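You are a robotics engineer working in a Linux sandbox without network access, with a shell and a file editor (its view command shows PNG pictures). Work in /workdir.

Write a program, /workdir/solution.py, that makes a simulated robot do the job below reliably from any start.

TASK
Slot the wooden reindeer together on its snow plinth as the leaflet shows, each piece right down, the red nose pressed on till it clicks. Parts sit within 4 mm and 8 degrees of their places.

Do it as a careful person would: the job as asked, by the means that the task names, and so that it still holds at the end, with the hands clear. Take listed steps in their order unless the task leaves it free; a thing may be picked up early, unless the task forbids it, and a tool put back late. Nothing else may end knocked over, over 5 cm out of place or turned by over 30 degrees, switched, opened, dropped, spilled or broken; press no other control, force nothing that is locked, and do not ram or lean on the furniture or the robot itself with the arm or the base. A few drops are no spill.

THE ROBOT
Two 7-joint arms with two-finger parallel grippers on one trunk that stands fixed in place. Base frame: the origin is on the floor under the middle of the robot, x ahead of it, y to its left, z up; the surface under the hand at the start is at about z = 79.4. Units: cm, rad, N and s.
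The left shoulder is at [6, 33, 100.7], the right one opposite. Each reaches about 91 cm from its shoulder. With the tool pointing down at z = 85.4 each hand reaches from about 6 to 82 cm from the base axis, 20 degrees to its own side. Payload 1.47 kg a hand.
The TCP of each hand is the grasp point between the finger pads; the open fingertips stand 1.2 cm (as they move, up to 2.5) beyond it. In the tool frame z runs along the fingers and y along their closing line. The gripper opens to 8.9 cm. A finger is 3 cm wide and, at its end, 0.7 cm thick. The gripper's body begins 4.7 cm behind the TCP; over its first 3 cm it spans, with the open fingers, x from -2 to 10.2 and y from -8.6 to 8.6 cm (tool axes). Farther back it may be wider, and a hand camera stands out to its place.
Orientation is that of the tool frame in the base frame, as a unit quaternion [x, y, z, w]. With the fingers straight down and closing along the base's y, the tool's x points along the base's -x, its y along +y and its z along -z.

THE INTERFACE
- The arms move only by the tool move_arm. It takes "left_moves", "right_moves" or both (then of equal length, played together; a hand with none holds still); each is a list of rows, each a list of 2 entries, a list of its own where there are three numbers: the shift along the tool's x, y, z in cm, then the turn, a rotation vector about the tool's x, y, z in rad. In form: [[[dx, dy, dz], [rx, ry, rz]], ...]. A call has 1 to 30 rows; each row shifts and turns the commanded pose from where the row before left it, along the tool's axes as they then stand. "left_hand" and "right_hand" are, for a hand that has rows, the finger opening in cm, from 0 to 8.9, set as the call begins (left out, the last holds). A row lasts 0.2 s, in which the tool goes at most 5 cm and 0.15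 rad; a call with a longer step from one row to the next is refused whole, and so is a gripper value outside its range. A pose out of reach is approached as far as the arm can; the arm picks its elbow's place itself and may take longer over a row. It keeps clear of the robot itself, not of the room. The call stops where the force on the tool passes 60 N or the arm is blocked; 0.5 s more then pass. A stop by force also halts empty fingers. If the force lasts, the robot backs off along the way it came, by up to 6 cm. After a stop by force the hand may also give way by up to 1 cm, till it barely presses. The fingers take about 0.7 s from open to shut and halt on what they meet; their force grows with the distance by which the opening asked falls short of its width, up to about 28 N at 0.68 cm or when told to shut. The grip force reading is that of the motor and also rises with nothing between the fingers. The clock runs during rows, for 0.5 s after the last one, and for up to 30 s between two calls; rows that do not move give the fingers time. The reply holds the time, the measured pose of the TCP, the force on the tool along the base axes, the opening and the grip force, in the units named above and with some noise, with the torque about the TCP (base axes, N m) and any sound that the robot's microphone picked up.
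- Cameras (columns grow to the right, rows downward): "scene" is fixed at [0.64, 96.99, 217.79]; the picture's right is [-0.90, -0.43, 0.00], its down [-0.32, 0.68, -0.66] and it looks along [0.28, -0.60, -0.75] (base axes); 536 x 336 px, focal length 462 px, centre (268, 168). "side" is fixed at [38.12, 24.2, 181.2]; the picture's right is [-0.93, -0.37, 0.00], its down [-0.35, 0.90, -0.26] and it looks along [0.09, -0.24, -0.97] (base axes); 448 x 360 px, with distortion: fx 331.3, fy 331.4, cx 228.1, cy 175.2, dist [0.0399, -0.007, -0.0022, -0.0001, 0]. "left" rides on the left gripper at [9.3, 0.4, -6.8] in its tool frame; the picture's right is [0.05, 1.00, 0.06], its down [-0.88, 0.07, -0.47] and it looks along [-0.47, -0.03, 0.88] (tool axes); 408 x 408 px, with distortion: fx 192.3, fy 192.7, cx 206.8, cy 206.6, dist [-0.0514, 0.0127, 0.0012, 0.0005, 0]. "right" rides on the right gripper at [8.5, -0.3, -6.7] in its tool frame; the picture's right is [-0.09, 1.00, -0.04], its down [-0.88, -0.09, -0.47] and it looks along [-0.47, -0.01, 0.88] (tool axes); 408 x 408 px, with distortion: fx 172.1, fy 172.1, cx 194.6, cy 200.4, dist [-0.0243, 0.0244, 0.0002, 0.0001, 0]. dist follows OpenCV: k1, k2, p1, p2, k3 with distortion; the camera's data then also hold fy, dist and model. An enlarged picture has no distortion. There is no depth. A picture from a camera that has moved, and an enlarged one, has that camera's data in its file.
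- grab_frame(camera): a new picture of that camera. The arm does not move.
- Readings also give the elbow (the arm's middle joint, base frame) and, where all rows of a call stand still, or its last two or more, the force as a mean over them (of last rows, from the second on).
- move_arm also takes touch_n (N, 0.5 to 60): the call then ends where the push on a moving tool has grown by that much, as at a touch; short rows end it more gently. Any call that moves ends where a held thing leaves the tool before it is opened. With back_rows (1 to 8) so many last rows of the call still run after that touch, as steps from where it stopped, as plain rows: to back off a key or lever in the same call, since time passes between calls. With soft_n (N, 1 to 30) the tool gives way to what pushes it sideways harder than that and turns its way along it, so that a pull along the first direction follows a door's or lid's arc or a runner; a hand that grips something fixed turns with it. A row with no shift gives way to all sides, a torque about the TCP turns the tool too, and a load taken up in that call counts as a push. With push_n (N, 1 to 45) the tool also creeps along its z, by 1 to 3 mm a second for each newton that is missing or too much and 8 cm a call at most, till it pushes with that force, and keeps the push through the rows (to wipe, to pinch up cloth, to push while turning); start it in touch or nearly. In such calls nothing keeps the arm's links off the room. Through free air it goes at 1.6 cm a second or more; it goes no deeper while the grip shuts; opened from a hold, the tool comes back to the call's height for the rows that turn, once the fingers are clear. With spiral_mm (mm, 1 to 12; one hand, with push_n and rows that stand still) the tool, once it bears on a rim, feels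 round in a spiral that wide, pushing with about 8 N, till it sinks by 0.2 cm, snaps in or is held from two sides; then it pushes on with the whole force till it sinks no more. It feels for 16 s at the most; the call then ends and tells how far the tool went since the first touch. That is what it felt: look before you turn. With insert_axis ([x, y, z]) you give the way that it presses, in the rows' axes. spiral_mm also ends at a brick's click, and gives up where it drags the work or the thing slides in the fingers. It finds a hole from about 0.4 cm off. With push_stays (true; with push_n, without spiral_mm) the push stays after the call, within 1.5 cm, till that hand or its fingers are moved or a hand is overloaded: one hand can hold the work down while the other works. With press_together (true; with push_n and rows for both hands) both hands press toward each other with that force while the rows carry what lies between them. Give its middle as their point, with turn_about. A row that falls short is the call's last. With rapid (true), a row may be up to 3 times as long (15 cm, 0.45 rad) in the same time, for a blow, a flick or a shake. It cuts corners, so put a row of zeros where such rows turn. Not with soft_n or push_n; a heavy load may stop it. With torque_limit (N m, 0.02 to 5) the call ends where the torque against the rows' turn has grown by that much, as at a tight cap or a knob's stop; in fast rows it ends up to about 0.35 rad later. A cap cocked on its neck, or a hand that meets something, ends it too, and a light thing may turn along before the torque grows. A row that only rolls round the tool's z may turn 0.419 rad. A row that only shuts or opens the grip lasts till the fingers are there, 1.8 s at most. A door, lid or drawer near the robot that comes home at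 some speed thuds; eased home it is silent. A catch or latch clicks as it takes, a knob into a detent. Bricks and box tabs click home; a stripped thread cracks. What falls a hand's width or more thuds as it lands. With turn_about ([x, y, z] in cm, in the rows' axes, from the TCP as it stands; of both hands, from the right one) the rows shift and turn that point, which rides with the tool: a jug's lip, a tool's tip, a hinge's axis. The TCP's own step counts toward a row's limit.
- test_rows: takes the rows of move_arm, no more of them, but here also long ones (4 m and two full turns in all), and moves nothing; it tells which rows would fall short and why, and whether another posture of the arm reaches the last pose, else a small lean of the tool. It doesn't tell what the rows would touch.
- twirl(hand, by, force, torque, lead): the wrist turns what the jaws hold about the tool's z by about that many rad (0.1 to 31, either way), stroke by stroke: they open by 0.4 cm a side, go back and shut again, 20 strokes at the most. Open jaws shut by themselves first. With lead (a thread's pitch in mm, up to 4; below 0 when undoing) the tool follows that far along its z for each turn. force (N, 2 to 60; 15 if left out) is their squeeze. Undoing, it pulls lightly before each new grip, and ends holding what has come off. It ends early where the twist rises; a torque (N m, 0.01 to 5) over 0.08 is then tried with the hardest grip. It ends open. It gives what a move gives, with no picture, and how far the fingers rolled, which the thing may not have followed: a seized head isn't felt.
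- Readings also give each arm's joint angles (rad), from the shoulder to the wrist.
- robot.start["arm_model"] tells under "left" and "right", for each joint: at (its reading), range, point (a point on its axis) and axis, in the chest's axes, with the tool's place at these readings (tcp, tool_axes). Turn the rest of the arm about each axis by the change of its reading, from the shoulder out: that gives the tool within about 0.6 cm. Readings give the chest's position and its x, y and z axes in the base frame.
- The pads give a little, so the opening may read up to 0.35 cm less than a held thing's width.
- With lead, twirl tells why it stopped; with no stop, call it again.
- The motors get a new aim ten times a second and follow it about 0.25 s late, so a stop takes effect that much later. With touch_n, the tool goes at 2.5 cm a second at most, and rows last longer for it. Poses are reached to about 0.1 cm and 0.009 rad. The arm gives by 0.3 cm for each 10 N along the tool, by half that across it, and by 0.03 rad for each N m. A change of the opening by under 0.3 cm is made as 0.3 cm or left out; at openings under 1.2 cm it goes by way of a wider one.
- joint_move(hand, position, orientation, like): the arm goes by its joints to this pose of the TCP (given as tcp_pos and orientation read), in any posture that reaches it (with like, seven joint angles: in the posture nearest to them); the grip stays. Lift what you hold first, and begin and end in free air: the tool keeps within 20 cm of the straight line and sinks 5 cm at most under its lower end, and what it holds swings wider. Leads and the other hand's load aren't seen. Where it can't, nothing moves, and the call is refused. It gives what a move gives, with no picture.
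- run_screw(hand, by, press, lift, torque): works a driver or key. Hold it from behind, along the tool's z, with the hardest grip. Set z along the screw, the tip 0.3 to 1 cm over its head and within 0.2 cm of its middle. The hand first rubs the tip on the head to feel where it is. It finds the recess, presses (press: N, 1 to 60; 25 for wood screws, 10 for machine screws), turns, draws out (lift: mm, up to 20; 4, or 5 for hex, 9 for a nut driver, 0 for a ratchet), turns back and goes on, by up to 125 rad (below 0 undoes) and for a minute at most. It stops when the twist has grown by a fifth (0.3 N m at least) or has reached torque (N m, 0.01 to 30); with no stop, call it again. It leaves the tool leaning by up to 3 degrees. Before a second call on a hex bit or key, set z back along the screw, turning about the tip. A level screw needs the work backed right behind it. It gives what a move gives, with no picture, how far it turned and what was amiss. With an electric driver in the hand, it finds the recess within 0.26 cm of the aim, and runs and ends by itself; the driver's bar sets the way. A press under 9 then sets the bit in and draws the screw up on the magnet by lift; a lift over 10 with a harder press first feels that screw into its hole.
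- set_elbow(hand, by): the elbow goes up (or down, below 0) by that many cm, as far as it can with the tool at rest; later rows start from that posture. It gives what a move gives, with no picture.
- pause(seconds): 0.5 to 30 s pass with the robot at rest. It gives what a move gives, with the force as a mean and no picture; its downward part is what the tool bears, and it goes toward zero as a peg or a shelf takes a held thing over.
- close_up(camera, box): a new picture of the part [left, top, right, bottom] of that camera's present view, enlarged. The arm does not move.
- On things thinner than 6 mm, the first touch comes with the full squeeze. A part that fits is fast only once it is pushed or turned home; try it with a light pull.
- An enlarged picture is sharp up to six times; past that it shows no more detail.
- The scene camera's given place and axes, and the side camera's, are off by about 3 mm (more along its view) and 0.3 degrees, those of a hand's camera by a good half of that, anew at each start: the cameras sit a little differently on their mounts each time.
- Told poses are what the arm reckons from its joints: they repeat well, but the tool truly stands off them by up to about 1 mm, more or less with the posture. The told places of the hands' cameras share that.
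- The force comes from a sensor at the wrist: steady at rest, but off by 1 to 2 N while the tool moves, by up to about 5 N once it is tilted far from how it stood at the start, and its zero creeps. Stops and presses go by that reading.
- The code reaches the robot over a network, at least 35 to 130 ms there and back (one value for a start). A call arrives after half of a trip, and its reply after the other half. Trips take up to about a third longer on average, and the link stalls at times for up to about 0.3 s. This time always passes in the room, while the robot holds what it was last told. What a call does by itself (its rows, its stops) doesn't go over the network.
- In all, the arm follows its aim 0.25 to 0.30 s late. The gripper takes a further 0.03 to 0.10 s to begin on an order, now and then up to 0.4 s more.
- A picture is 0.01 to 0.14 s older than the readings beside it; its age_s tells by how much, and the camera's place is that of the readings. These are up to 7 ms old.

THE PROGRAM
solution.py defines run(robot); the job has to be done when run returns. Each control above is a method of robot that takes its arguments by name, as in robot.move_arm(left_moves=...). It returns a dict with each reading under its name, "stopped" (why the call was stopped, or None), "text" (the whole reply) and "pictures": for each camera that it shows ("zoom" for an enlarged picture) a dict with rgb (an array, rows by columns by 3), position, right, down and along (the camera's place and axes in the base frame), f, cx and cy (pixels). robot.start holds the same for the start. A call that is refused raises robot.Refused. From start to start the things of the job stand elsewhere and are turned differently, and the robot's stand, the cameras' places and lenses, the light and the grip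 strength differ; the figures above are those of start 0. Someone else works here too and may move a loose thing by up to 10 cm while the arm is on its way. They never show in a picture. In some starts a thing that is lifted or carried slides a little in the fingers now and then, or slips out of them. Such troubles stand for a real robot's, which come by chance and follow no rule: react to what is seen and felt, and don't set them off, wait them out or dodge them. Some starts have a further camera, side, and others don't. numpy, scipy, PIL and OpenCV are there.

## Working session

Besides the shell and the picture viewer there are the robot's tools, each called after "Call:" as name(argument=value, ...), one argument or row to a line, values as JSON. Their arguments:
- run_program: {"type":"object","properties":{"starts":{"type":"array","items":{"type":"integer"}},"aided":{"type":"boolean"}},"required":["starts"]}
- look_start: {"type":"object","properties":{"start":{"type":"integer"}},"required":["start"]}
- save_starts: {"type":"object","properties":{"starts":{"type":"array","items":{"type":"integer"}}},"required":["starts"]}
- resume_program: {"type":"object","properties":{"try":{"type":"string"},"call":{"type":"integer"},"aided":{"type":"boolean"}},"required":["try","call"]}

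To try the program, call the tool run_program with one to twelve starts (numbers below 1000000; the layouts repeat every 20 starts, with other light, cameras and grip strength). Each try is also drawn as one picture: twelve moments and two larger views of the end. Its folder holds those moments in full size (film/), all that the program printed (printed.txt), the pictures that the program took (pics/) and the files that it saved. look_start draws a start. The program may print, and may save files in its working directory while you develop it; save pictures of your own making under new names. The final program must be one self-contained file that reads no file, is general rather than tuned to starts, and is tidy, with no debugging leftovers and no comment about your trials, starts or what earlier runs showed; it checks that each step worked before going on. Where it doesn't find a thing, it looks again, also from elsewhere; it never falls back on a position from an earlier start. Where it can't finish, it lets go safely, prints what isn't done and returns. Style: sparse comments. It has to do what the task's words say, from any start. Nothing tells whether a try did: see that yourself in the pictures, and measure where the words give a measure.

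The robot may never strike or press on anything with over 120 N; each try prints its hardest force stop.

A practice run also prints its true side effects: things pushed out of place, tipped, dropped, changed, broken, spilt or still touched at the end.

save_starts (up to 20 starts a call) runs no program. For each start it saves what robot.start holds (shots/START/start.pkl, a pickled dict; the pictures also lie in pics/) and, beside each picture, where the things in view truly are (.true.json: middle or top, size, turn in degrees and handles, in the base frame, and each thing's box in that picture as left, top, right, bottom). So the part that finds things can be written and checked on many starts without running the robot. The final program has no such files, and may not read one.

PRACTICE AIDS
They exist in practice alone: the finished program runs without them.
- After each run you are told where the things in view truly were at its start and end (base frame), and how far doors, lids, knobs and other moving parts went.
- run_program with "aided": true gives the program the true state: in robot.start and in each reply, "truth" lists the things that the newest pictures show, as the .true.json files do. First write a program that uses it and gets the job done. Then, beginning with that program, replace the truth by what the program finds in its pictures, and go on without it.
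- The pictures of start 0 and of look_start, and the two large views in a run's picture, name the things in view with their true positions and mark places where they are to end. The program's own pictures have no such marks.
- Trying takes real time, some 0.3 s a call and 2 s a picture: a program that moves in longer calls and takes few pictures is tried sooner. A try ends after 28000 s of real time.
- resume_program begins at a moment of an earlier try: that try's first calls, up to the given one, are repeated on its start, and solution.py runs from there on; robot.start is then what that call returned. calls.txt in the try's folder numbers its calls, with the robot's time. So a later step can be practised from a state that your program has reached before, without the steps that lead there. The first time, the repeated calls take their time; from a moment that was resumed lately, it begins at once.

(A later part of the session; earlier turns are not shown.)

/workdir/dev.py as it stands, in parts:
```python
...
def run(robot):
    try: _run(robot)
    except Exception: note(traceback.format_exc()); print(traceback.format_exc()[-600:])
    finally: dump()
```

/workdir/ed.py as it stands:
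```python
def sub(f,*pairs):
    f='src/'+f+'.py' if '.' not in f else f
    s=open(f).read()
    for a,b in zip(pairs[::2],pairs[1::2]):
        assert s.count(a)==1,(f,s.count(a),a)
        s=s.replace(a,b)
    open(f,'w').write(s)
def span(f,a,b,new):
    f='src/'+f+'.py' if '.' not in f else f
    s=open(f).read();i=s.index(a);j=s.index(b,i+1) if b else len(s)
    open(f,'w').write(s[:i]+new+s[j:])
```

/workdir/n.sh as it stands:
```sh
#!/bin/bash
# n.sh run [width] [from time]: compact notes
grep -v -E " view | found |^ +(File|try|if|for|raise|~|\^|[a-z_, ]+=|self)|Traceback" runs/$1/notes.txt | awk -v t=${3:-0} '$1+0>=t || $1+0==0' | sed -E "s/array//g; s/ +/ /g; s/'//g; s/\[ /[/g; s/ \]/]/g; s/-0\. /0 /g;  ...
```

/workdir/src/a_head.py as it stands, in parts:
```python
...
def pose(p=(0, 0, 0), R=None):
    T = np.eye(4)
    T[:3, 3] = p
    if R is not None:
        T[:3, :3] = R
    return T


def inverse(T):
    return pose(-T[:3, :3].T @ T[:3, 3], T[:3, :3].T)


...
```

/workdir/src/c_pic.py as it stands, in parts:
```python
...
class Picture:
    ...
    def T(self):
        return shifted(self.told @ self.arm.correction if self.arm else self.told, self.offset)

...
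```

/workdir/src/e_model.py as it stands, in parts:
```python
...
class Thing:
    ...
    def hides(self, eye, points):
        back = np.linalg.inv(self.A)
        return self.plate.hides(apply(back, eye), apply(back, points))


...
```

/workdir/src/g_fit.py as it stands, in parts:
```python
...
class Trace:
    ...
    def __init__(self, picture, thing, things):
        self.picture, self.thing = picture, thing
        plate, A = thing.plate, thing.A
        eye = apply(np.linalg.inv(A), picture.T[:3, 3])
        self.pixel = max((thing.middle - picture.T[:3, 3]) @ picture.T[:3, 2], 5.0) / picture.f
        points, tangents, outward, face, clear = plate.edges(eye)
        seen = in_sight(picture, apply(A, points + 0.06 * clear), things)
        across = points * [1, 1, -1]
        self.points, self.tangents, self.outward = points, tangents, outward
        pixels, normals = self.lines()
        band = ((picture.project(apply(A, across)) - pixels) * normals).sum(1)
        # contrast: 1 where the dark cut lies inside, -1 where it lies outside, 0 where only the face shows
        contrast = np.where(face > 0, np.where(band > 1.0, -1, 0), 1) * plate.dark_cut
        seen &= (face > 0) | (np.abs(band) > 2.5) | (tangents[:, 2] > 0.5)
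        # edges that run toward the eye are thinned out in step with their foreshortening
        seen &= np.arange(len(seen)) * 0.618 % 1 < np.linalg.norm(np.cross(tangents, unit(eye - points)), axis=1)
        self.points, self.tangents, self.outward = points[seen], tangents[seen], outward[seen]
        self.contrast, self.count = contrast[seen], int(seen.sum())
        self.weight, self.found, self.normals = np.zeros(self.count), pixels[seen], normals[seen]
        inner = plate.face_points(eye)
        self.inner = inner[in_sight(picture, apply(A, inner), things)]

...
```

Call:
run_program(
  starts=[100,101,102,103,104,105,106,107,108,109,110,111],
  aided=true,
)

```text
start 100: the program ran to its end; ended at 103 s after 62 calls; force stops 0; side effects: deer legs is still touched; picture: runs/030_start100/film.png
truly, at the start (base frame, cm): pair of legs middle [70.1, 26.9, 86.0], turned 29.0 degrees; pair of legs middle [68.8, 15.9, 86.0], turned 82.0 degrees; reindeer rib middle [58.4, 29.7, 83.1], turned -115.0 degrees; reindeer rib middle [58.9, 17.3, 83.1], turned 82.0 degrees; red saddle middle [49.9, 24.9, 83.4], turned 82.0 degrees; white tail middle [44.3, -18.8, 83.0], turned 92.0 degrees; pair of ears middle [40.6, -33.3, 82.0], turned 82.0 degrees; pair of antlers middle [51.4, -28.4, 85.0], turned 81.0 degrees; reindeer body middle [62.2, -30.3, 86.0], turned -98.0 degrees; red nose middle [43.0, -12.9, 81.1], turned -136.0 degrees; reindeer board middle [55.4, -3.5, 80.5], turned -98.0 degrees; snow plinth middle [60.3, -3.1, 81.1], turned -98.0 degrees
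truly, at the end (base frame, cm): pair of legs middle [70.1, 26.9, 86.0], turned 29.0 degrees; pair of legs middle [69.7, 15.5, 110.3], turned 82.0 degrees; reindeer rib middle [58.4, 29.7, 83.1], turned -115.0 degrees; reindeer rib middle [58.9, 17.3, 83.1], turned 82.0 degrees; red saddle middle [49.9, 24.9, 83.4], turned 82.0 degrees; white tail middle [44.3, -18.8, 83.0], turned 92.0 degrees; pair of ears middle [40.6, -33.3, 82.0], turned 82.0 degrees; pair of antlers middle [51.4, -28.4, 85.0], turned 81.0 degrees; reindeer body middle [62.2, -30.3, 86.0], turned -98.0 degrees; red nose middle [43.0, -12.9, 81.1], turned -136.0 degrees; reindeer leaflet middle [85.2, 4.5, 93.4], turned -101.0 degrees; snow plinth middle [60.3, -3.1, 81.1], turned -98.0 degrees; brass candle cup middle [61.3, -52.3, 81.8], turned -105.0 degrees; reindeer board middle [55.4, -3.5, 80.5], turned -98.0 degrees
un
    if not any(builder.attempt(step) for _ in range(8)):
           ~~~^^^^^^^^^^^^^^^^^^^^^^^^^^^^^^^^^^^^^^^^^
  File "solution.py", line 1773, in <genexpr>
    if not any(builder.attempt(step) for _ in range(8)):
               ~~~~~~~~~~~~~~~^^^^^^
  File "solution.py", line 1742, in attempt
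    self.insert(step, part, plan, watching)
    ~~~~~~~~~~~^^^^^^^^^^^^^^^^^^^^^^^^^^^^
  File "solution.py", line 1625, in insert
    raise Trouble('the %s hand did not get to the place of the %s' % (arm.side, step.name))
<run_path>.Trouble: the left hand did not get to the place of the front legs

start 101: the program ran to its end; ended at 459 s after 287 calls; force stops 0; side effects: deer saddle is still touched; picture: runs/030_start101/film.png
truly, at the start (base frame, cm): pair of legs middle [68.8, 27.5, 78.1], turned 6.0 degrees; pair of legs middle [65.3, 14.4, 78.1], turned 20.0 degrees; reindeer rib middle [57.5, 29.1, 75.3], turned 68.0 degrees; reindeer rib middle [56.3, 16.7, 75.3], turned 76.0 degrees; red saddle middle [48.8, 24.6, 75.6], turned 76.0 degrees; white tail middle [37.8, -14.8, 75.2], turned 76.0 degrees; pair of ears middle [36.3, -27.3, 74.3], turned 82.0 degrees; pair of antlers middle [46.8, -24.3, 77.1], turned 77.0 degrees; reindeer body middle [54.7, -27.4, 78.1], turned -104.0 degrees; red nose middle [41.3, -4.1, 73.5], turned -19.0 degrees; snow plinth middle [55.6, -2.2, 73.5], turned -104.0 degrees; reindeer board middle [51.1, -2.1, 72.9], turned -104.0 degrees; reindeer leaflet middle [82.1, -14.4, 84.7], turned -121.0 degrees; brass candle cup middle [55.6, -53.4, 74.2], turned -157.0 degrees
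truly, at the end (base frame, cm): pair of legs middle [56.7, 2.7, 78.7], turned -14.0 degrees; pair of legs middle [54.3, -7.2, 78.7], turned -14.0 degrees; reindeer rib middle [56.1, 0.2, 83.5], turned -14.0 degrees; reindeer rib middle [55.0, -4.7, 83.5], turned 166.0 degrees; red saddle middle [55.4, -2.5, 88.3], turned 166.0 degrees; white tail middle [37.8, -14.8, 75.2], turned 76.0 degrees; pair of ears middle [36.3, -27.3, 74.3], turned 82.0 degrees; pair of antlers middle [46.8, -24.3, 77.1], turned 77.0 degrees; reindeer body middle [54.9, -5.0, 85.9], turned -104.0 degrees; red nose middle [52.5, -15.0, 91.0], turned -9.0 degrees; snow plinth middle [55.5, -2.3, 73.5], turned -104.0 degrees; reindeer board middle [51.1, -2.1, 72.9], turned -104.0 degrees; reindeer leaflet middle [82.1, -14.4, 84.7], turned -121.0 degrees
^^^^^^^^^^^^^^^^^^^^^
  File "solution.py", line 1773, in <genexpr>
    if not any(builder.attempt(step) for _ in range(8)):
               ~~~~~~~~~~~~~~~^^^^^^
  File "solution.py", line 1742, in attempt
    self.insert(step, part, plan, watching)
    ~~~~~~~~~~~^^^^^^^^^^^^^^^^^^^^^^^^^^^^
  File "solution.py", line 1630, in insert
    self.observe(arm, step, part, grasp)
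    ~~~~~~~~~~~~^^^^^^^^^^^^^^^^^^^^^^^^
  File "solution.py", line 1614, in observe
    raise Trouble('the %s and its place were not both seen' % step.name)
<run_path>.Trouble: the saddle and its place were not both seen

start 102: the program ran to its end; ended at 193 s after 146 calls; force stops 0; side effects: deer legs is still touched; picture: runs/030_start102/film.png
truly, at the start (base frame, cm): pair of legs middle [72.4, 18.8, 74.2], turned 69.0 degrees; pair of legs middle [68.0, 9.9, 74.2], turned 154.0 degrees; reindeer rib middle [62.4, 22.6, 71.5], turned 75.0 degrees; reindeer rib middle [59.7, 12.1, 71.5], turned 75.0 degrees; red saddle middle [54.1, 19.0, 71.8], turned 80.0 degrees; white tail middle [42.2, -17.1, 71.4], turned 75.0 degrees; pair of ears middle [36.3, -29.3, 70.5], turned 75.0 degrees; pair of antlers middle [50.4, -26.0, 73.2], turned 77.0 degrees; reindeer body middle [57.8, -29.0, 74.2], turned -105.0 degrees; red nose middle [40.9, -7.3, 69.7], turned -27.0 degrees; snow plinth middle [58.8, -5.5, 69.7], turned -105.0 degrees; reindeer board middle [54.6, -5.3, 69.1], turned -105.0 degrees; reindeer leaflet middle [82.5, -3.1, 80.5], turned -104.0 degrees; brass candle cup middle [57.5, -53.4, 70.3], turned -126.0 degrees
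truly, at the end (base frame, cm): pair of legs middle [60.0, -0.9, 77.3], turned -13.0 degrees; pair of legs middle [57.6, -10.1, 74.8], turned 165.0 degrees; reindeer rib middle [62.4, 22.6, 71.5], turned 75.0 degrees; reindeer rib middle [59.7, 12.1, 71.5], turned 75.0 degrees; red saddle middle [54.1, 19.0, 71.8], turned 80.0 degrees; white tail middle [42.2, -17.1, 71.4], turned 75.0 degrees; pair of ears middle [36.3, -29.3, 70.5], turned 75.0 degrees; pair of antlers middle [50.4, -26.0, 73.2], turned 77.0 degrees; reindeer body middle [57.8, -29.0, 74.2], turned -105.0 degrees; red nose middle [40.9, -7.3, 69.7], turned -27.0 degrees; snow plinth middle [58.8, -5.5, 69.7], turned -105.0 degrees; reindeer board middle [54.6, -5.3, 69.1], turned -105.0 degrees; reindeer leaflet middle [82.5, -3.1, 80.5], turned -104.0 degrees
                                                 ~~~^^^^^^^^
  File "solution.py", line 1801, in six
    return np.r_[D[:3, 3], np.degrees(rotvec(D))]
                                      ~~~~~~^^^
  File "solution.py", line 36, in rotvec
    return Rotation.from_matrix(R[:3, :3]).as_rotvec()
           ~~~~~~~~~~~~~~~~~~~~^^^^^^^^^^^
  File "scipy/spatial/transform/_rotation.pyx", line 1143, in scipy.spatial.transform._rotation.Rotation.from_matrix
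ValueError: Non-positive determinant (left-handed or null coordinate frame) in rotation matrix 0: [[ 0.  0. -0.]
 [ 0.  0. -0.]
 [-0. -0.  0.]].

start 103: the program ran to its end; ended at 433 s after 284 calls; force stops 0; side effects: deer saddle is still touched; picture: runs/030_start103/film.png
truly, at the start (base frame, cm): pair of legs middle [64.3, 23.5, 78.8], turned 93.0 degrees; pair of legs middle [64.6, 15.8, 78.8], turned 157.0 degrees; reindeer rib middle [55.6, 26.7, 76.1], turned 95.0 degrees; reindeer rib middle [54.2, 17.4, 76.1], turned 89.0 degrees; red saddle middle [47.9, 21.8, 76.4], turned 83.0 degrees; white tail middle [42.0, -17.5, 76.0], turned 83.0 degrees; pair of ears middle [41.9, -29.8, 75.1], turned 77.0 degrees; pair of antlers middle [49.9, -26.1, 77.9], turned 83.0 degrees; reindeer body middle [59.7, -27.7, 78.8], turned -97.0 degrees; red nose middle [36.8, -12.6, 73.5], turned 140.0 degrees; snow plinth middle [57.6, -3.3, 74.3], turned -97.0 degrees; reindeer board middle [53.2, -3.7, 73.7], turned -97.0 degrees; reindeer leaflet middle [83.2, -9.9, 85.3], turned -103.0 degrees; beeswax candle middle [73.9, -52.8, 77.6], turned -125.0 degrees; brass candle cup middle [68.4, -56.1, 75.1], turned -97.0 degrees; brass candle cup middle [61.1, -59.2, 75.1], turned -83.0 degrees
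truly, at the end (base frame, cm): pair of legs middle [58.2, 1.7, 79.4], turned 173.0 degrees; pair of legs middle [57.0, -8.1, 79.4], turned 173.0 degrees; reindeer rib middle [57.9, -0.8, 84.1], turned 173.0 degrees; reindeer rib middle [57.3, -5.7, 84.1], turned 173.0 degrees; red saddle middle [57.5, -3.3, 88.7], turned 173.0 degrees; white tail middle [42.0, -17.5, 76.0], turned 83.0 degrees; pair of ears middle [41.9, -29.8, 75.1], turned 77.0 degrees; pair of antlers middle [49.9, -26.1, 77.9], turned 83.0 degrees; reindeer body middle [57.2, -6.0, 86.5], turned -97.0 degrees; red nose middle [56.0, -15.9, 91.4], turned -137.0 degrees; snow plinth middle [57.6, -3.2, 74.3], turned -97.0 degrees; reindeer board middle [53.2, -3.7, 73.7], turned -97.0 degrees; reindeer leaflet middle [83.2, -9.9, 85.3], turned -103.0 degrees
^^^^^^^^^^^^^^^^^^^^^
  File "solution.py", line 1773, in <genexpr>
    if not any(builder.attempt(step) for _ in range(8)):
               ~~~~~~~~~~~~~~~^^^^^^
  File "solution.py", line 1742, in attempt
    self.insert(step, part, plan, watching)
    ~~~~~~~~~~~^^^^^^^^^^^^^^^^^^^^^^^^^^^^
  File "solution.py", line 1630, in insert
    self.observe(arm, step, part, grasp)
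    ~~~~~~~~~~~~^^^^^^^^^^^^^^^^^^^^^^^^
  File "solution.py", line 1614, in observe
    raise Trouble('the %s and its place were not both seen' % step.name)
<run_path>.Trouble: the saddle and its place were not both seen

start 104: the program ran to its end; ended at 422 s after 277 calls; force stops 0; side effects: deer saddle is still touched; picture: runs/030_start104/film.png
truly, at the start (base frame, cm): pair of legs middle [56.8, 28.6, 83.3], turned 136.0 degrees; pair of legs middle [55.8, 18.9, 83.3], turned 129.0 degrees; reindeer rib middle [45.7, 30.4, 80.5], turned 97.0 degrees; reindeer rib middle [44.9, 20.2, 80.5], turned 68.0 degrees; red saddle middle [38.4, 26.0, 80.8], turned 85.0 degrees; white tail middle [34.2, -13.3, 80.4], turned 85.0 degrees; pair of ears middle [33.1, -26.4, 79.4], turned 85.0 degrees; pair of antlers middle [42.5, -21.6, 82.3], turned 85.0 degrees; reindeer body middle [50.1, -23.6, 83.3], turned -93.0 degrees; red nose middle [37.7, -13.4, 78.6], turned -32.0 degrees; snow plinth middle [49.1, 1.5, 78.6], turned -95.0 degrees; reindeer board middle [44.8, 0.9, 78.0], turned -95.0 degrees
truly, at the end (base frame, cm): pair of legs middle [49.6, 6.3, 83.9], turned 175.0 degrees; pair of legs middle [48.7, -3.4, 83.9], turned 175.0 degrees; reindeer rib middle [49.3, 3.9, 88.8], turned 175.0 degrees; reindeer rib middle [48.9, -1.0, 88.8], turned -5.0 degrees; red saddle middle [49.1, 1.3, 94.1], turned 175.0 degrees; white tail middle [34.2, -13.3, 80.4], turned 85.0 degrees; pair of ears middle [33.1, -26.4, 79.4], turned 85.0 degrees; pair of antlers middle [42.5, -21.6, 82.3], turned 85.0 degrees; reindeer body middle [48.9, -1.3, 91.2], turned -95.0 degrees; red nose middle [48.0, -11.2, 96.4], turned -105.0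 degrees; snow plinth middle [49.1, 1.5, 78.6], turned -95.0 degrees; reindeer board middle [44.8, 0.9, 78.0], turned -95.0 degrees; reindeer leaflet middle [76.7, -7.3, 89.7], turned -105.0 degrees
^^^^^^^^^^^^^^^^^^^^^
  File "solution.py", line 1773, in <genexpr>
    if not any(builder.attempt(step) for _ in range(8)):
               ~~~~~~~~~~~~~~~^^^^^^
  File "solution.py", line 1742, in attempt
    self.insert(step, part, plan, watching)
    ~~~~~~~~~~~^^^^^^^^^^^^^^^^^^^^^^^^^^^^
  File "solution.py", line 1630, in insert
    self.observe(arm, step, part, grasp)
    ~~~~~~~~~~~~^^^^^^^^^^^^^^^^^^^^^^^^
  File "solution.py", line 1614, in observe
    raise Trouble('the %s and its place were not both seen' % step.name)
<run_path>.Trouble: the saddle and its place were not both seen

start 105: the program ran to its end; ended at 328 s after 234 calls; force stops 0; side effects: deer rib is still touched; picture: runs/030_start105/film.png
truly, at the start (base frame, cm): pair of legs middle [54.5, 25.0, 88.5], turned -98.0 degrees; pair of legs middle [52.8, 12.6, 88.5], turned 132.0 degrees; reindeer rib middle [43.8, 26.8, 85.5], turned 81.0 degrees; reindeer rib middle [41.7, 15.9, 85.5], turned 81.0 degrees; red saddle middle [35.6, 22.0, 85.8], turned 81.0 degrees; white tail middle [28.7, -17.8, 85.4], turned 81.0 degrees; pair of ears middle [26.7, -31.1, 84.4], turned 81.0 degrees; pair of antlers middle [38.6, -25.3, 87.4], turned 98.0 degrees; reindeer body middle [46.5, -28.6, 88.4], turned -99.0 degrees; red nose middle [25.3, -12.8, 83.5], turned -179.0 degrees; snow plinth middle [44.9, -3.7, 83.5], turned -99.0 degrees; reindeer board middle [40.4, -4.0, 82.8], turned -99.0 degrees; reindeer leaflet middle [69.4, -4.4, 95.3], turned -90.0 degrees
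truly, at the end (base frame, cm): pair of legs middle [45.7, 1.3, 89.1], turned -9.0 degrees; pair of legs middle [44.2, -8.6, 89.1], turned 171.0 degrees; reindeer rib middle [43.8, 26.8, 85.5], turned 81.0 degrees; reindeer rib middle [44.4, -6.1, 101.1], turned 171.0 degrees; red saddle middle [35.6, 22.0, 85.8], turned 82.0 degrees; white tail middle [28.7, -17.8, 85.4], turned 82.0 degrees; pair of ears middle [26.7, -31.1, 84.4], turned 82.0 degrees; pair of antlers middle [38.6, -25.3, 87.4], turned 98.0 degrees; reindeer body middle [44.5, -6.5, 96.8], turned -99.0 degrees; red nose middle [42.9, -16.5, 102.3], turned -167.0 degrees; snow plinth middle [44.9, -3.7, 83.5], turned -99.0 degrees; reindeer board middle [40.4, -4.0, 82.8], turned -98.0 degrees; reindeer leaflet middle [69.4, -4.4, 95.3], turned -90.0 degrees
^^^^^^^^^^^^^^^^^^
  File "solution.py", line 1773, in <genexpr>
    if not any(builder.attempt(step) for _ in range(8)):
               ~~~~~~~~~~~~~~~^^^^^^
  File "solution.py", line 1742, in attempt
    self.insert(step, part, plan, watching)
    ~~~~~~~~~~~^^^^^^^^^^^^^^^^^^^^^^^^^^^^
  File "solution.py", line 1630, in insert
    self.observe(arm, step, part, grasp)
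    ~~~~~~~~~~~~^^^^^^^^^^^^^^^^^^^^^^^^
  File "solution.py", line 1614, in observe
    raise Trouble('the %s and its place were not both seen' % step.name)
<run_path>.Trouble: the front rib and its place were not both seen

start 106: the program ran to its end; ended at 482 s after 315 calls; force stops 0; side effects: deer tail is still touched; picture: runs/030_start106/film.png
truly, at the start (base frame, cm): pair of legs middle [71.6, 18.0, 71.6], turned -17.0 degrees; pair of legs middle [66.9, 10.4, 71.6], turned 175.0 degrees; reindeer rib middle [65.3, 23.7, 68.8], turned 55.0 degrees; reindeer rib middle [59.0, 14.8, 68.8], turned 55.0 degrees; red saddle middle [55.1, 24.2, 69.1], turned 55.0 degrees; white tail middle [30.3, -7.0, 68.7], turned 62.0 degrees; pair of ears middle [26.7, -17.1, 67.7], turned 66.0 degrees; pair of antlers middle [35.2, -17.6, 70.6], turned 55.0 degrees; reindeer body middle [44.4, -24.0, 71.5], turned -124.0 degrees; red nose middle [31.2, -1.4, 66.9], turned 3.0 degrees; reindeer leaflet middle [65.4, -20.4, 77.6], turned -124.0 degrees; snow plinth middle [52.0, -1.5, 66.9], turned -125.0 degrees; reindeer board middle [48.1, 0.1, 66.3], turned -125.0 degrees; beeswax candle middle [44.0, -50.5, 70.2], turned -172.0 degrees
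truly, at the end (base frame, cm): pair of legs middle [54.8, 2.4, 72.1], turned -35.0 degrees; pair of legs middle [49.3, -5.4, 72.1], turned 145.0 degrees; reindeer rib middle [53.4, 0.4, 76.9], turned 146.0 degrees; reindeer rib middle [50.7, -3.5, 76.9], turned -35.0 degrees; red saddle middle [52.1, -1.5, 77.2], turned -35.0 degrees; white tail middle [55.8, 3.9, 81.9], turned 144.0 degrees; pair of ears middle [26.7, -17.1, 67.7], turned 66.0 degrees; pair of antlers middle [35.2, -17.6, 70.6], turned 55.0 degrees; reindeer body middle [50.5, -3.8, 79.3], turned -125.0 degrees; red nose middle [45.0, -11.7, 84.3], turned 13.0 degrees; snow plinth middle [52.0, -1.5, 66.9], turned -125.0 degrees; reindeer board middle [48.1, 0.1, 66.3], turned -125.0 degrees; reindeer leaflet middle [65.4, -20.4, 77.6], turned -124.0 degrees
^^^^^^^^^^^^^^^^^^^^^^^
  File "solution.py", line 1773, in <genexpr>
    if not any(builder.attempt(step) for _ in range(8)):
               ~~~~~~~~~~~~~~~^^^^^^
  File "solution.py", line 1742, in attempt
    self.insert(step, part, plan, watching)
    ~~~~~~~~~~~^^^^^^^^^^^^^^^^^^^^^^^^^^^^
  File "solution.py", line 1630, in insert
    self.observe(arm, step, part, grasp)
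    ~~~~~~~~~~~~^^^^^^^^^^^^^^^^^^^^^^^^
  File "solution.py", line 1614, in observe
    raise Trouble('the %s and its place were not both seen' % step.name)
<run_path>.Trouble: the tail and its place were not both seen

start 107: the program ran to its end; ended at 421 s after 293 calls; force stops 0; side effects: none; picture: runs/030_start107/film.png
truly, at the start (base frame, cm): pair of legs middle [62.1, 24.4, 74.0], turned -154.0 degrees; pair of legs middle [60.5, 14.5, 74.0], turned 1.0 degrees; reindeer rib middle [53.7, 27.3, 71.2], turned 80.0 degrees; reindeer rib middle [51.6, 16.1, 71.2], turned 80.0 degrees; red saddle middle [41.9, 24.2, 71.4], turned 65.0 degrees; white tail middle [37.2, -13.6, 71.1], turned 100.0 degrees; pair of ears middle [30.9, -29.6, 70.1], turned 92.0 degrees; pair of antlers middle [43.1, -25.0, 73.0], turned 80.0 degrees; reindeer body middle [50.5, -26.5, 74.0], turned -102.0 degrees; red nose middle [34.9, -10.7, 69.2], turned -165.0 degrees; snow plinth middle [52.1, -2.4, 69.2], turned -100.0 degrees; reindeer board middle [47.7, -2.6, 68.6], turned -100.0 degrees; reindeer leaflet middle [78.0, -3.4, 80.2], turned -101.0 degrees
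truly, at the end (base frame, cm): pair of legs middle [53.0, 2.5, 74.6], turned 170.0 degrees; pair of legs middle [51.2, -7.3, 74.6], turned -10.0 degrees; reindeer rib middle [52.5, 0.1, 79.5], turned -10.0 degrees; reindeer rib middle [51.6, -4.8, 79.5], turned 170.0 degrees; red saddle middle [52.1, -2.4, 79.8], turned -10.0 degrees; white tail middle [37.3, -14.0, 71.1], turned 99.0 degrees; pair of ears middle [30.9, -29.6, 70.1], turned 92.0 degrees; pair of antlers middle [43.1, -25.0, 73.0], turned 80.0 degrees; reindeer body middle [51.6, -5.1, 82.0], turned -100.0 degrees; red nose middle [49.7, -15.0, 87.2], turned -154.0 degrees; reindeer board middle [47.7, -2.6, 68.6], turned -100.0 degrees; snow plinth middle [52.1, -2.4, 69.2], turned -100.0 degrees; reindeer leaflet middle [78.0, -3.4, 80.2], turned -101.0 degrees
  ~~~~^^^^^^^
  File "solution.py", line 1773, in run
    if not any(builder.attempt(step) for _ in range(8)):
           ~~~^^^^^^^^^^^^^^^^^^^^^^^^^^^^^^^^^^^^^^^^^
  File "solution.py", line 1773, in <genexpr>
    if not any(builder.attempt(step) for _ in range(8)):
               ~~~~~~~~~~~~~~~^^^^^^
  File "solution.py", line 1759, in attempt
    self.observe(arm, step, part)
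    ~~~~~~~~~~~~^^^^^^^^^^^^^^^^^
  File "solution.py", line 1614, in observe
    raise Trouble('the %s and its place were not both seen' % step.name)
<run_path>.Trouble: the saddle and its place were not both seen

start 108: the program ran to its end; ended at 303 s after 193 calls; force stops 0; side effects: deer rib is still touched; picture: runs/030_start108/film.png
truly, at the start (base frame, cm): pair of legs middle [67.0, 29.2, 90.4], turned -158.0 degrees; pair of legs middle [66.4, 15.2, 90.4], turned -36.0 degrees; reindeer rib middle [54.3, 27.9, 87.4], turned 95.0 degrees; reindeer rib middle [56.8, 15.2, 87.4], turned 90.0 degrees; red saddle middle [47.2, 21.4, 87.7], turned 90.0 degrees; white tail middle [45.9, -21.1, 87.3], turned 90.0 degrees; pair of ears middle [43.9, -37.0, 86.2], turned 90.0 degrees; pair of antlers middle [55.4, -29.3, 89.3], turned 90.0 degrees; reindeer body middle [66.0, -29.8, 90.4], turned -90.0 degrees; red nose middle [43.0, -7.0, 85.3], turned 129.0 degrees; reindeer board middle [56.1, -5.0, 84.7], turned -90.0 degrees; snow plinth middle [60.7, -4.0, 85.3], turned -90.0 degrees
truly, at the end (base frame, cm): pair of legs middle [60.8, 1.2, 91.0], turned 180.0 degrees; pair of legs middle [60.7, -9.3, 91.0], turned 0.0 degrees; reindeer rib middle [54.3, 27.9, 87.4], turned 95.0 degrees; reindeer rib middle [56.9, 15.2, 119.9], turned 90.0 degrees; red saddle middle [47.2, 21.4, 87.7], turned 90.0 degrees; white tail middle [45.9, -21.1, 87.3], turned 90.0 degrees; pair of ears middle [43.9, -37.0, 86.2], turned 90.0 degrees; pair of antlers middle [55.4, -29.3, 89.3], turned 90.0 degrees; reindeer body middle [60.7, -7.0, 99.0], turned -90.0 degrees; red nose middle [60.7, -17.7, 104.6], turned 128.0 degrees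; snow plinth middle [60.7, -4.0, 85.3], turned -91.0 degrees; reindeer board middle [56.1, -5.0, 84.7], turned -90.0 degrees
run
    if not any(builder.attempt(step) for _ in range(8)):
           ~~~^^^^^^^^^^^^^^^^^^^^^^^^^^^^^^^^^^^^^^^^^
  File "solution.py", line 1773, in <genexpr>
    if not any(builder.attempt(step) for _ in range(8)):
               ~~~~~~~~~~~~~~~^^^^^^
  File "solution.py", line 1742, in attempt
    self.insert(step, part, plan, watching)
    ~~~~~~~~~~~^^^^^^^^^^^^^^^^^^^^^^^^^^^^
  File "solution.py", line 1625, in insert
    raise Trouble('the %s hand did not get to the place of the %s' % (arm.side, step.name))
<run_path>.Trouble: the left hand did not get to the place of the front rib

start 109: the program ran to its end; ended at 168 s after 109 calls; force stops 0; side effects: none; picture: runs/030_start109/film.png
truly, at the start (base frame, cm): pair of legs middle [61.2, 32.5, 85.7], turned 105.0 degrees; pair of legs middle [65.3, 23.5, 85.7], turned -15.0 degrees; reindeer rib middle [51.3, 30.8, 82.7], turned 95.0 degrees; reindeer rib middle [56.4, 19.3, 82.7], turned 104.0 degrees; red saddle middle [46.7, 22.7, 83.0], turned 103.0 degrees; white tail middle [54.6, -20.4, 82.6], turned 104.0 degrees; pair of ears middle [59.4, -33.3, 81.6], turned 110.0 degrees; pair of antlers middle [66.4, -26.3, 84.6], turned 102.0 degrees; reindeer body middle [77.3, -24.0, 85.7], turned -76.0 degrees; red nose middle [53.3, -14.5, 80.7], turned -75.0 degrees; reindeer board middle [60.9, -1.4, 80.0], turned -76.0 degrees; snow plinth middle [65.3, 0.7, 80.7], turned -76.0 degrees
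truly, at the end (base frame, cm): pair of legs middle [63.9, 6.2, 86.3], turned -166.0 degrees; pair of legs middle [66.6, -4.6, 86.3], turned 14.0 degrees; reindeer rib middle [51.3, 30.8, 82.7], turned 95.0 degrees; reindeer rib middle [56.4, 19.3, 82.7], turned 104.0 degrees; red saddle middle [46.7, 22.7, 83.0], turned 103.0 degrees; white tail middle [54.6, -20.4, 82.6], turned 104.0 degrees; pair of ears middle [59.4, -33.3, 81.6], turned 110.0 degrees; pair of antlers middle [66.4, -26.3, 84.6], turned 102.0 degrees; reindeer body middle [77.3, -24.0, 85.7], turned -76.0 degrees; red nose middle [53.3, -14.5, 80.7], turned -75.0 degrees; reindeer board middle [60.9, -1.4, 80.0], turned -76.0 degrees; snow plinth middle [65.3, 0.8, 80.7], turned -76.0 degrees; reindeer leaflet middle [94.8, -4.7, 93.2], turned -73.0 degrees
- radii).min()
               for b, _ in map(arm.other.chain.spheres, others))
  File "solution.py", line 1172, in <genexpr>
    for b, _ in map(arm.other.chain.spheres, others))
                ~~~^^^^^^^^^^^^^^^^^^^^^^^^^^^^^^^^^
  File "solution.py", line 201, in spheres
    T, points, _ = self.forward(q)
                   ~~~~~~~~~~~~^^^
  File "solution.py", line 142, in forward
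    for point, axis, angle in zip(self.points, self.axes, q - self.at):
                                                          ~~^~~~~~~~~
TypeError: unsupported operand type(s) for -: 'NoneType' and 'float'

start 110: the program ran to its end; ended at 287 s after 208 calls; force stops 0; side effects: none; picture: runs/030_start110/film.png
truly, at the start (base frame, cm): pair of legs middle [55.7, 19.8, 79.4], turned 31.0 degrees; pair of legs middle [55.5, 11.0, 79.4], turned 3.0 degrees; reindeer rib middle [46.6, 20.4, 76.7], turned 90.0 degrees; reindeer rib middle [44.4, 9.9, 76.7], turned 98.0 degrees; red saddle middle [37.6, 14.7, 76.9], turned 90.0 degrees; white tail middle [36.7, -25.0, 76.6], turned 90.0 degrees; pair of ears middle [38.3, -38.1, 75.6], turned 83.0 degrees; pair of antlers middle [43.4, -32.3, 78.4], turned 93.0 degrees; reindeer body middle [55.6, -32.9, 79.4], turned -90.0 degrees; red nose middle [37.5, -19.0, 74.8], turned -90.0 degrees; snow plinth middle [50.4, -8.9, 74.8], turned -90.0 degrees; reindeer board middle [46.2, -9.9, 74.2], turned -90.0 degrees; reindeer leaflet middle [77.5, -9.7, 86.1], turned -94.0 degrees; brass candle cup middle [68.3, -55.1, 75.6], turned -88.0 degrees; brass candle cup middle [56.7, -65.3, 75.6], turned -136.0 degrees
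truly, at the end (base frame, cm): pair of legs middle [50.6, -2.8, 81.0], turned -2.0 degrees; pair of legs middle [50.3, -12.7, 80.0], turned -1.0 degrees; reindeer rib middle [46.6, 20.4, 76.7], turned 90.0 degrees; reindeer rib middle [44.4, 9.9, 76.7], turned 98.0 degrees; red saddle middle [37.6, 14.7, 76.9], turned 90.0 degrees; white tail middle [36.7, -25.0, 76.6], turned 90.0 degrees; pair of ears middle [38.3, -38.1, 75.6], turned 83.0 degrees; pair of antlers middle [43.4, -32.3, 78.4], turned 93.0 degrees; reindeer body middle [50.3, -11.2, 87.3], turned -92.0 degrees; red nose middle [49.9, -21.7, 91.3], turned -70.0 degrees; snow plinth middle [50.5, -7.5, 74.8], turned -91.0 degrees; reindeer board middle [46.2, -9.9, 74.2], turned -90.0 degrees; reindeer leaflet middle [77.5, -9.7, 86.1], turned -94.0 degrees; brass candle cup middle [68.3, -55.1, 75.6], turned -88.0 degrees
    ~~~~^^^^^^^
  File "solution.py", line 1773, in run
    if not any(builder.attempt(step) for _ in range(8)):
           ~~~^^^^^^^^^^^^^^^^^^^^^^^^^^^^^^^^^^^^^^^^^
  File "solution.py", line 1773, in <genexpr>
    if not any(builder.attempt(step) for _ in range(8)):
               ~~~~~~~~~~~~~~~^^^^^^
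  File "solution.py", line 1759, in attempt
    self.observe(arm, step, part)
    ~~~~~~~~~~~~^^^^^^^^^^^^^^^^^
  File "solution.py", line 1614, in observe
    raise Trouble('the %s and its place were not both seen' % step.name)
<run_path>.Trouble: the nose and its place were not both seen

start 111: the program ran to its end; ended at 300 s after 221 calls; force stops 0; side effects: none; picture: runs/030_start111/film.png
truly, at the start (base frame, cm): pair of legs middle [49.7, 26.4, 80.4], turned 163.0 degrees; pair of legs middle [51.9, 13.3, 80.4], turned -138.0 degrees; reindeer rib middle [41.9, 23.4, 77.7], turned 97.0 degrees; reindeer rib middle [45.1, 11.5, 77.7], turned 105.0 degrees; red saddle middle [32.4, 18.0, 78.0], turned 103.0 degrees; white tail middle [38.0, -20.1, 77.6], turned 97.0 degrees; pair of ears middle [40.6, -30.3, 76.7], turned 105.0 degrees; pair of antlers middle [45.9, -27.6, 79.4], turned 97.0 degrees; reindeer body middle [54.5, -24.0, 80.3], turned -86.0 degrees; red nose middle [34.8, -15.4, 75.9], turned 178.0 degrees; reindeer board middle [45.0, -4.9, 75.3], turned -83.0 degrees; snow plinth middle [48.9, -3.5, 75.9], turned -83.0 degrees
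truly, at the end (base frame, cm): pair of legs middle [48.4, 0.7, 81.9], turned -173.0 degrees; pair of legs middle [49.6, -8.4, 80.9], turned -173.0 degrees; reindeer rib middle [41.9, 23.4, 77.7], turned 97.0 degrees; reindeer rib middle [45.2, 11.4, 77.7], turned 105.0 degrees; red saddle middle [32.4, 18.0, 78.0], turned 103.0 degrees; white tail middle [38.0, -20.1, 77.6], turned 97.0 degrees; pair of ears middle [40.6, -30.3, 76.7], turned 105.0 degrees; pair of antlers middle [45.9, -27.6, 79.4], turned 97.0 degrees; reindeer body middle [49.4, -7.1, 88.0], turned -83.0 degrees; red nose middle [50.6, -16.9, 91.8], turned -176.0 degrees; snow plinth middle [49.0, -3.5, 75.9], turned -83.0 degrees; reindeer board middle [45.0, -4.9, 75.3], turned -83.0 degrees; reindeer leaflet middle [77.2, -2.5, 86.7], turned -95.0 degrees
    ~~~~^^^^^^^
  File "solution.py", line 1773, in run
    if not any(builder.attempt(step) for _ in range(8)):
           ~~~^^^^^^^^^^^^^^^^^^^^^^^^^^^^^^^^^^^^^^^^^
  File "solution.py", line 1773, in <genexpr>
    if not any(builder.attempt(step) for _ in range(8)):
               ~~~~~~~~~~~~~~~^^^^^^
  File "solution.py", line 1759, in attempt
    self.observe(arm, step, part)
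    ~~~~~~~~~~~~^^^^^^^^^^^^^^^^^
  File "solution.py", line 1614, in observe
    raise Trouble('the %s and its place were not both seen' % step.name)
<run_path>.Trouble: the nose and its place were not both seen
```

```bash
cd /workdir && python3 - <<'E'
from ed import *
sub('a_head','''def inverse(T):
    return pose(-T[:3, :3].T @ T[:3, 3], T[:3, :3].T)
''','''def inverse(T):
    return np.linalg.inv(T)
''')
sub('dev.py',"print(traceback.format_exc()[-600:])","print(traceback.format_exc().strip().split('\\n')[-1][:100])")
E
sed -i 's/np.linalg.inv(self.A)/inverse(self.A)/; s/np.linalg.inv(A)/inverse(A)/' src/e_model.py src/g_fit.py
for s in 100 108; do ./n.sh 030_start$s 420 | tail -12 | grep -v '^ *$' | tail -9; done; ./n.sh 030_start110 170 | tail -60 | grep -v measure
```

```text
 58.8 survey #0 [105.12 97.52] [body .94 legs .95 legs .88 antlers .9 saddle .88 rib .95 rib .92] [[-.02 .05 -.1] [.04 .01 -.11]]
 58.8 plan legs left faces .69 .32 .63 tip [. 0 7.95] 2.0 2.0 pick [.14 .99 .] [0 0 -1.] put [-.99 .14 -.] [. 0 -1.] [60 60 60 4] 1.21
 89.6 confirm legs #1 .83 [117] [.04 .03 -.02 -.03 -.03 .12]
 94.4 grip .62 .63 [.1 0 -.2] [-.01 .08 -.07]
 101.7 test left left hand would fall short: row 1 row 1: joint 7 at its end 1 is at the shoulder; short by 3.1 cm and .175 rad; another posture of the arm reaches the last pose
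 103.0 travel failed left [.01 .66 .6 .71 -.4 1.64 1.83] [.4 .82 .64 .74 -.47 1.58 -2.46]
<run_path>.Trouble: the left hand did not get to the place of the front legs
 259.7 piece nose 1.0 [.02 .01 -.11 0 0 -.] [48 1.0 38 1.0] true [.  -.02 -.05] 0
 259.7 measure #17 [217 .91 115 .99] [[-.03 .08 .03 .28 .1  -.15]] [-.06 -.02 -.05]
 259.7 SEATED nose .03 .06 .0
 259.7 plan rib left faces 1.77 1.41 .61 tip [-2.21 0 1.93] .63 .38 pick [.01 .97 -.25] [0 -.25 -.97] put [-.97 .01 -.25] [.25 0 -.97] [1136 881 517 537] 10.05
 284.2 confirm rib #18 .77 [77] [.02 .01 .02 .25 0 .42]
 289.3 grip .6 .61 [-.2 .5 .] [.02 .03 -.06]
 301.5 test left left hand would fall short: row 1 row 1: joint 7 at its end 1 is at the shoulder; short by 3.0 cm and .192 rad; another posture of the arm reaches the last pose
 302.8 travel failed left [-.55 .52 1.25 .96 -.29 1.83 2.09] [.31 .66 .79 .9 -.66 1.58 -2.25]
<run_path>.Trouble: the left hand did not get to the place of the front rib
 106.6 plan legs left faces .37 .29 .57 tip [. 0 7.25] 2.0 2.0 pick [-.85 -.52 .] [0 0 -1.] put [-1. 0 -.] [. 0 -1.] [2 2 2 1] .77
 106.6 crowded right
 126.7 confirm legs #5 .86 [133] [0 -.01 .01 .04 .18 -.22]
 131.4 grip .56 .57 [.1 .5 1.] [.04 -.11 -.01]
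 139.1 piece legs .97 [. .03 -.42 0 .43 .] [95 .91 279 1.0] true [-.04 .01 .01] 1
 140.6 piece legs .96 [-.02 0 -.01 0 -.01 -.] [99 .84 297 1.0] true [-.03 .07 .05] 0
 144.9 ! left move_arm [. -.1 .7] row 10 left hand: touch
 144.9 down [.05 -.02 .01]
 148.1 piece legs .98 [.01 .03 .05 .15 .11 -.22] [119 .93 285 .99] true [-.01 .05 .01] 0
 148.1 SEATED hind legs .02 .03 .51
 148.1 plan body right faces .54 .5 .57 tip [2.67 0 2.78] 1.85 .42 pick [0 1. .] [0 0 -1.] put [. 1. -.] [0 0 -1.] [23 6 3 3] .34
 158.0 confirm body #9 .72 [326] [-.06 .02 .01 -.1 .01 -.11]
 163.3 grip .56 .57 [.4 .1 -.3] [.01 -.04 -.]
 170.2 piece body .85 [-.01 .04 0 0 .49 .] [129 .71 383 .89] true [-.08 .02 .01] 0
 172.0 piece body .84 [-.02 -.03 .04 0 -.24 -.] [134 .71 387 .89] true [-.07 .14 .03] 0
 178.3 ! right move_arm [.3 .3 .] row 20 right hand: touch
 178.3 down [.01 .03 .]
 181.5 piece body .88 [0 -.03 0 -.15 .09 -.27] [293 .9 453 .87] true [-.07 .13 .03] 0
 181.5 SEATED body .03 .01 .12
 181.5 plan nose right ball .48 .0 1.89 tip [. 0 .18] .4 1.06 pick [. 1. .] [. 0 -1.] put [0 1. .] [0 0 -1.] [80 48 39 5] .69
 181.5 crowded left
 195.1 crowded right
 206.5 confirm nose #13 .96 [48] [.03 0 0 0 . .]
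 210.2 grip 1.88 1.89 [.1 0 -.1] [.02 .03 -.02]
 220.6 piece nose .92 [-.02 -.07 .24 0 . .] [34 .88 14 .7] true [-.09 .09 -.09] 1
 222.2 piece nose .96 [.01 -.02 -.02 0 . .] [32 .94 13 .65] true [-.04 .04 -.13] 0
 226.2 down [.02 .25 .]
 229.4 piece nose 1.0 [-.01 -.01 -.11 0 0 .] [48 1.0 38 1.0] true [-.1  .03 -.14] 0
 229.4 RESTING .03 .14 .0
 239.9 ! left move_arm [-.4 -.1 1.3] row 13 left hand: touch
 244.7 ! right move_arm [.3 .6 .7] row 13 right hand: touch
 247.5 nose 6 [-.3 .6 6.5] [.3 .3 12.3] [.06 -.01 -.08] [.04 -.06 -.01]
 250.3 nose 10 [-.1 .5 10.3] [.8 .3 12.2] [.08 .02 -.1] [.02 -.02 -.01]
 253.1 nose 14 [-.6 0 13.6] [.9 -.1 13.4] [.13 .02 -.12] [. -.03 -.01]
 255.9 nose 17 [-.1 -.2 17.] [.1 1.1 16.7] [.11 .02 -.14] [.01 -.04 -.01]
 258.8 nose 20 [-.1 0 20.4] [.1 -.1 18.9] [.1 .01 -.16] [.02 -.04 -.02]
 261.6 nose 23 [. -.3 22.4] [-1.2 1.5 24.1] [.09 0 -.17] [.05 -.06 -.02]
 264.4 nose 26 [.1 0 25.6] [-.6 .6 25.1] [.09 -.01 -.21] [.05 -.06 -.02]
 267.2 nose 29 [. .2 29.2] [-.8 1.1 29.4] [.09 -.03 -.23] [.05 -.06 -.03]
 270.0 ! right move_arm [-.2 -.8 31.2] heard: snap
 270.0 nose 32 [-.2 -.8 31.2] [-.5 1.1 31.8] [.05 -.04 -.31] [.04 -.06 -.03]
 278.0 piece nose 1.0 [-.28 .08 -.83 0 0 -.] [0 0 -.6] [. 0 .] [44 1.0 34 1.0] true [-.04 .1  .03] 6
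 280.0 piece nose 1.0 [-.07 -.01 -.04 0 0 -.] [43 1.0 36 1.0] true [-.06 .09 -.01] 6
 282.4 piece nose .94 [.2 0 .04 0 0 .] [47 1.0 34 .85] true [-.05 .12 .03] 6
 287.2 piece nose .93 [-.21 0 -.03 0 . .] [42 .9 39 .95] true [-.05 .06 .] 6
<run_path>.Trouble: the nose and its place were not both seen
```

```bash
cd /workdir && ./n.sh 030_start111 170 235 | grep -v measure | head -20; grep -n "" runs/030_start110/calls.txt | sed -n '178,196p' | cut -c1-220; grep -n "" runs/030_start100/calls.txt | tail -14 | cut -c1-200; grep -B3 -A3 "travel failed" runs/030_start100/notes.txt | cut -c1-250
```

```text
 245.7 ! left move_arm [-.3 .1 .1] row 13 left hand: touch
 250.4 ! right move_arm [-.1 .3 .6] row 13 right hand: touch
 253.2 nose 6 [-.5 .4 6.8] [-.3 .1 11.6] [.04 0 -.05] [.03 -.09 -.01]
 256.1 nose 10 [-.8 .8 9.3] [-.1 -.2 11.3] [.09 .04 -.09] [.03 -.05 .01]
 258.9 nose 14 [-.5 .4 14.3] [-1. .6 14.7] [.07 .04 -.12] [.03 -.05 .01]
 261.7 nose 17 [-1.3 .1 18.3] [-.4 0 17.5] [.11 .04 -.14] [.03 -.04 .01]
 264.5 nose 20 [-.8 .2 20.1] [-1.2 .8 21.1] [.09 .01 -.14] [.05 -.07 .]
 267.3 nose 23 [.2 .9 21.7] [-.7 .1 22.5] [.05 0 -.15] [.04 -.06 .]
 270.1 nose 26 [-.8 -.6 25.4] [-.4 -.2 25.3] [.09 .02 -.16] [.04 -.05 .]
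 273.0 nose 29 [-.2 0 28.8] [-1.3 .5 28.9] [.07 .01 -.18] [.05 -.07 -.01]
 275.8 nose 32 [-.9 -.1 31.] [-.7 .2 32.] [.1 0 -.18] [.06 -.07 -.01]
 278.6 nose 35 [-1. -.7 36.1] [.3 .4 35.1] [.12 0 -.18] [.03 -.07 -.01]
 281.4 nose 38 [-.5 -.4 37.6] [-.6 -.4 38.2] [.09 .01 -.18] [.04 -.06 -.01]
 284.3 ! right move_arm [-.2 -.8 39.5] heard: snap
 284.3 nose 41 [-.2 -.8 39.5] [-.7 1.4 41.9] [.02 -.02 -.29] [.04 -.07 -.02]
 292.0 piece nose .15 [. 0 . 0 0 .] [48 .15 38 .16] true [.16 1.36 .9] 6
 294.2 piece nose .22 [. 0 . 0 0 .] [0 0 -.6] [. 0 .] [35 .11 33 .33] true [.26 1.11 .9] 6
 296.8 piece nose .77 [-.16 -.56 -.88 0 0 .] [44 .98 34 .5] true [-.05 .07 .02] 6
 300.1 piece nose .63 [-.19 .07 0 0 . .] [44 .3 39 1.0] true [0  -.09 .01] 6
<run_path>.Trouble: the nose and its place were not both seen
178:178 258.8 s move_arm
179:179 260.2 s move_arm
180:180 261.6 s move_arm
181:181 263.0 s move_arm
182:182 264.4 s move_arm
183:183 265.8 s move_arm
184:184 267.2 s move_arm
185:185 268.6 s move_arm
186:186 270.0 s move_arm
187:187 271.2 s move_arm
188:188 272.4 s move_arm
189:189 273.6 s move_arm
190:190 274.8 s move_arm
191:191 275.7 s move_arm
192:192 275.7 s test_rows
193:193 278.0 s move_arm
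194:194 278.1 s close_up
195:195 278.1 s close_up
196:196 278.4 s test_rows
47:47 86.9 s joint_move
48:48 87.0 s test_rows
49:49 88.1 s move_arm
50:50 89.6 s move_arm
51:51 89.7 s close_up
52:52 93.2 s move_arm
53:53 94.4 s move_arm
54:54 95.9 s move_arm
55:55 97.5 s move_arm
56:56 98.8 s move_arm
57:57 99.0 s test_rows
58:58 101.7 s move_arm
59:59 101.8 s test_rows
60:60 103.0 s move_arm
  98.8 refused it found no way there; nothing moved
 101.7 test left left hand would fall short: row 1 (row 1: joint 7 at its end (1 is at the shoulder); short by 3.1 cm and 0.175 rad; another posture of the arm reaches the last pose)
 103.0 refused it found no way there; nothing moved
 103.0 travel failed left [ 0.01  0.66  0.6   0.71 -0.4   1.64  1.83] [ 0.4   0.82  0.64  0.74 -0.47  1.58 -2.46]
 103.0 Traceback (most recent call last):
  File "solution.py", line 1811, in run
    try: _run(robot)
```

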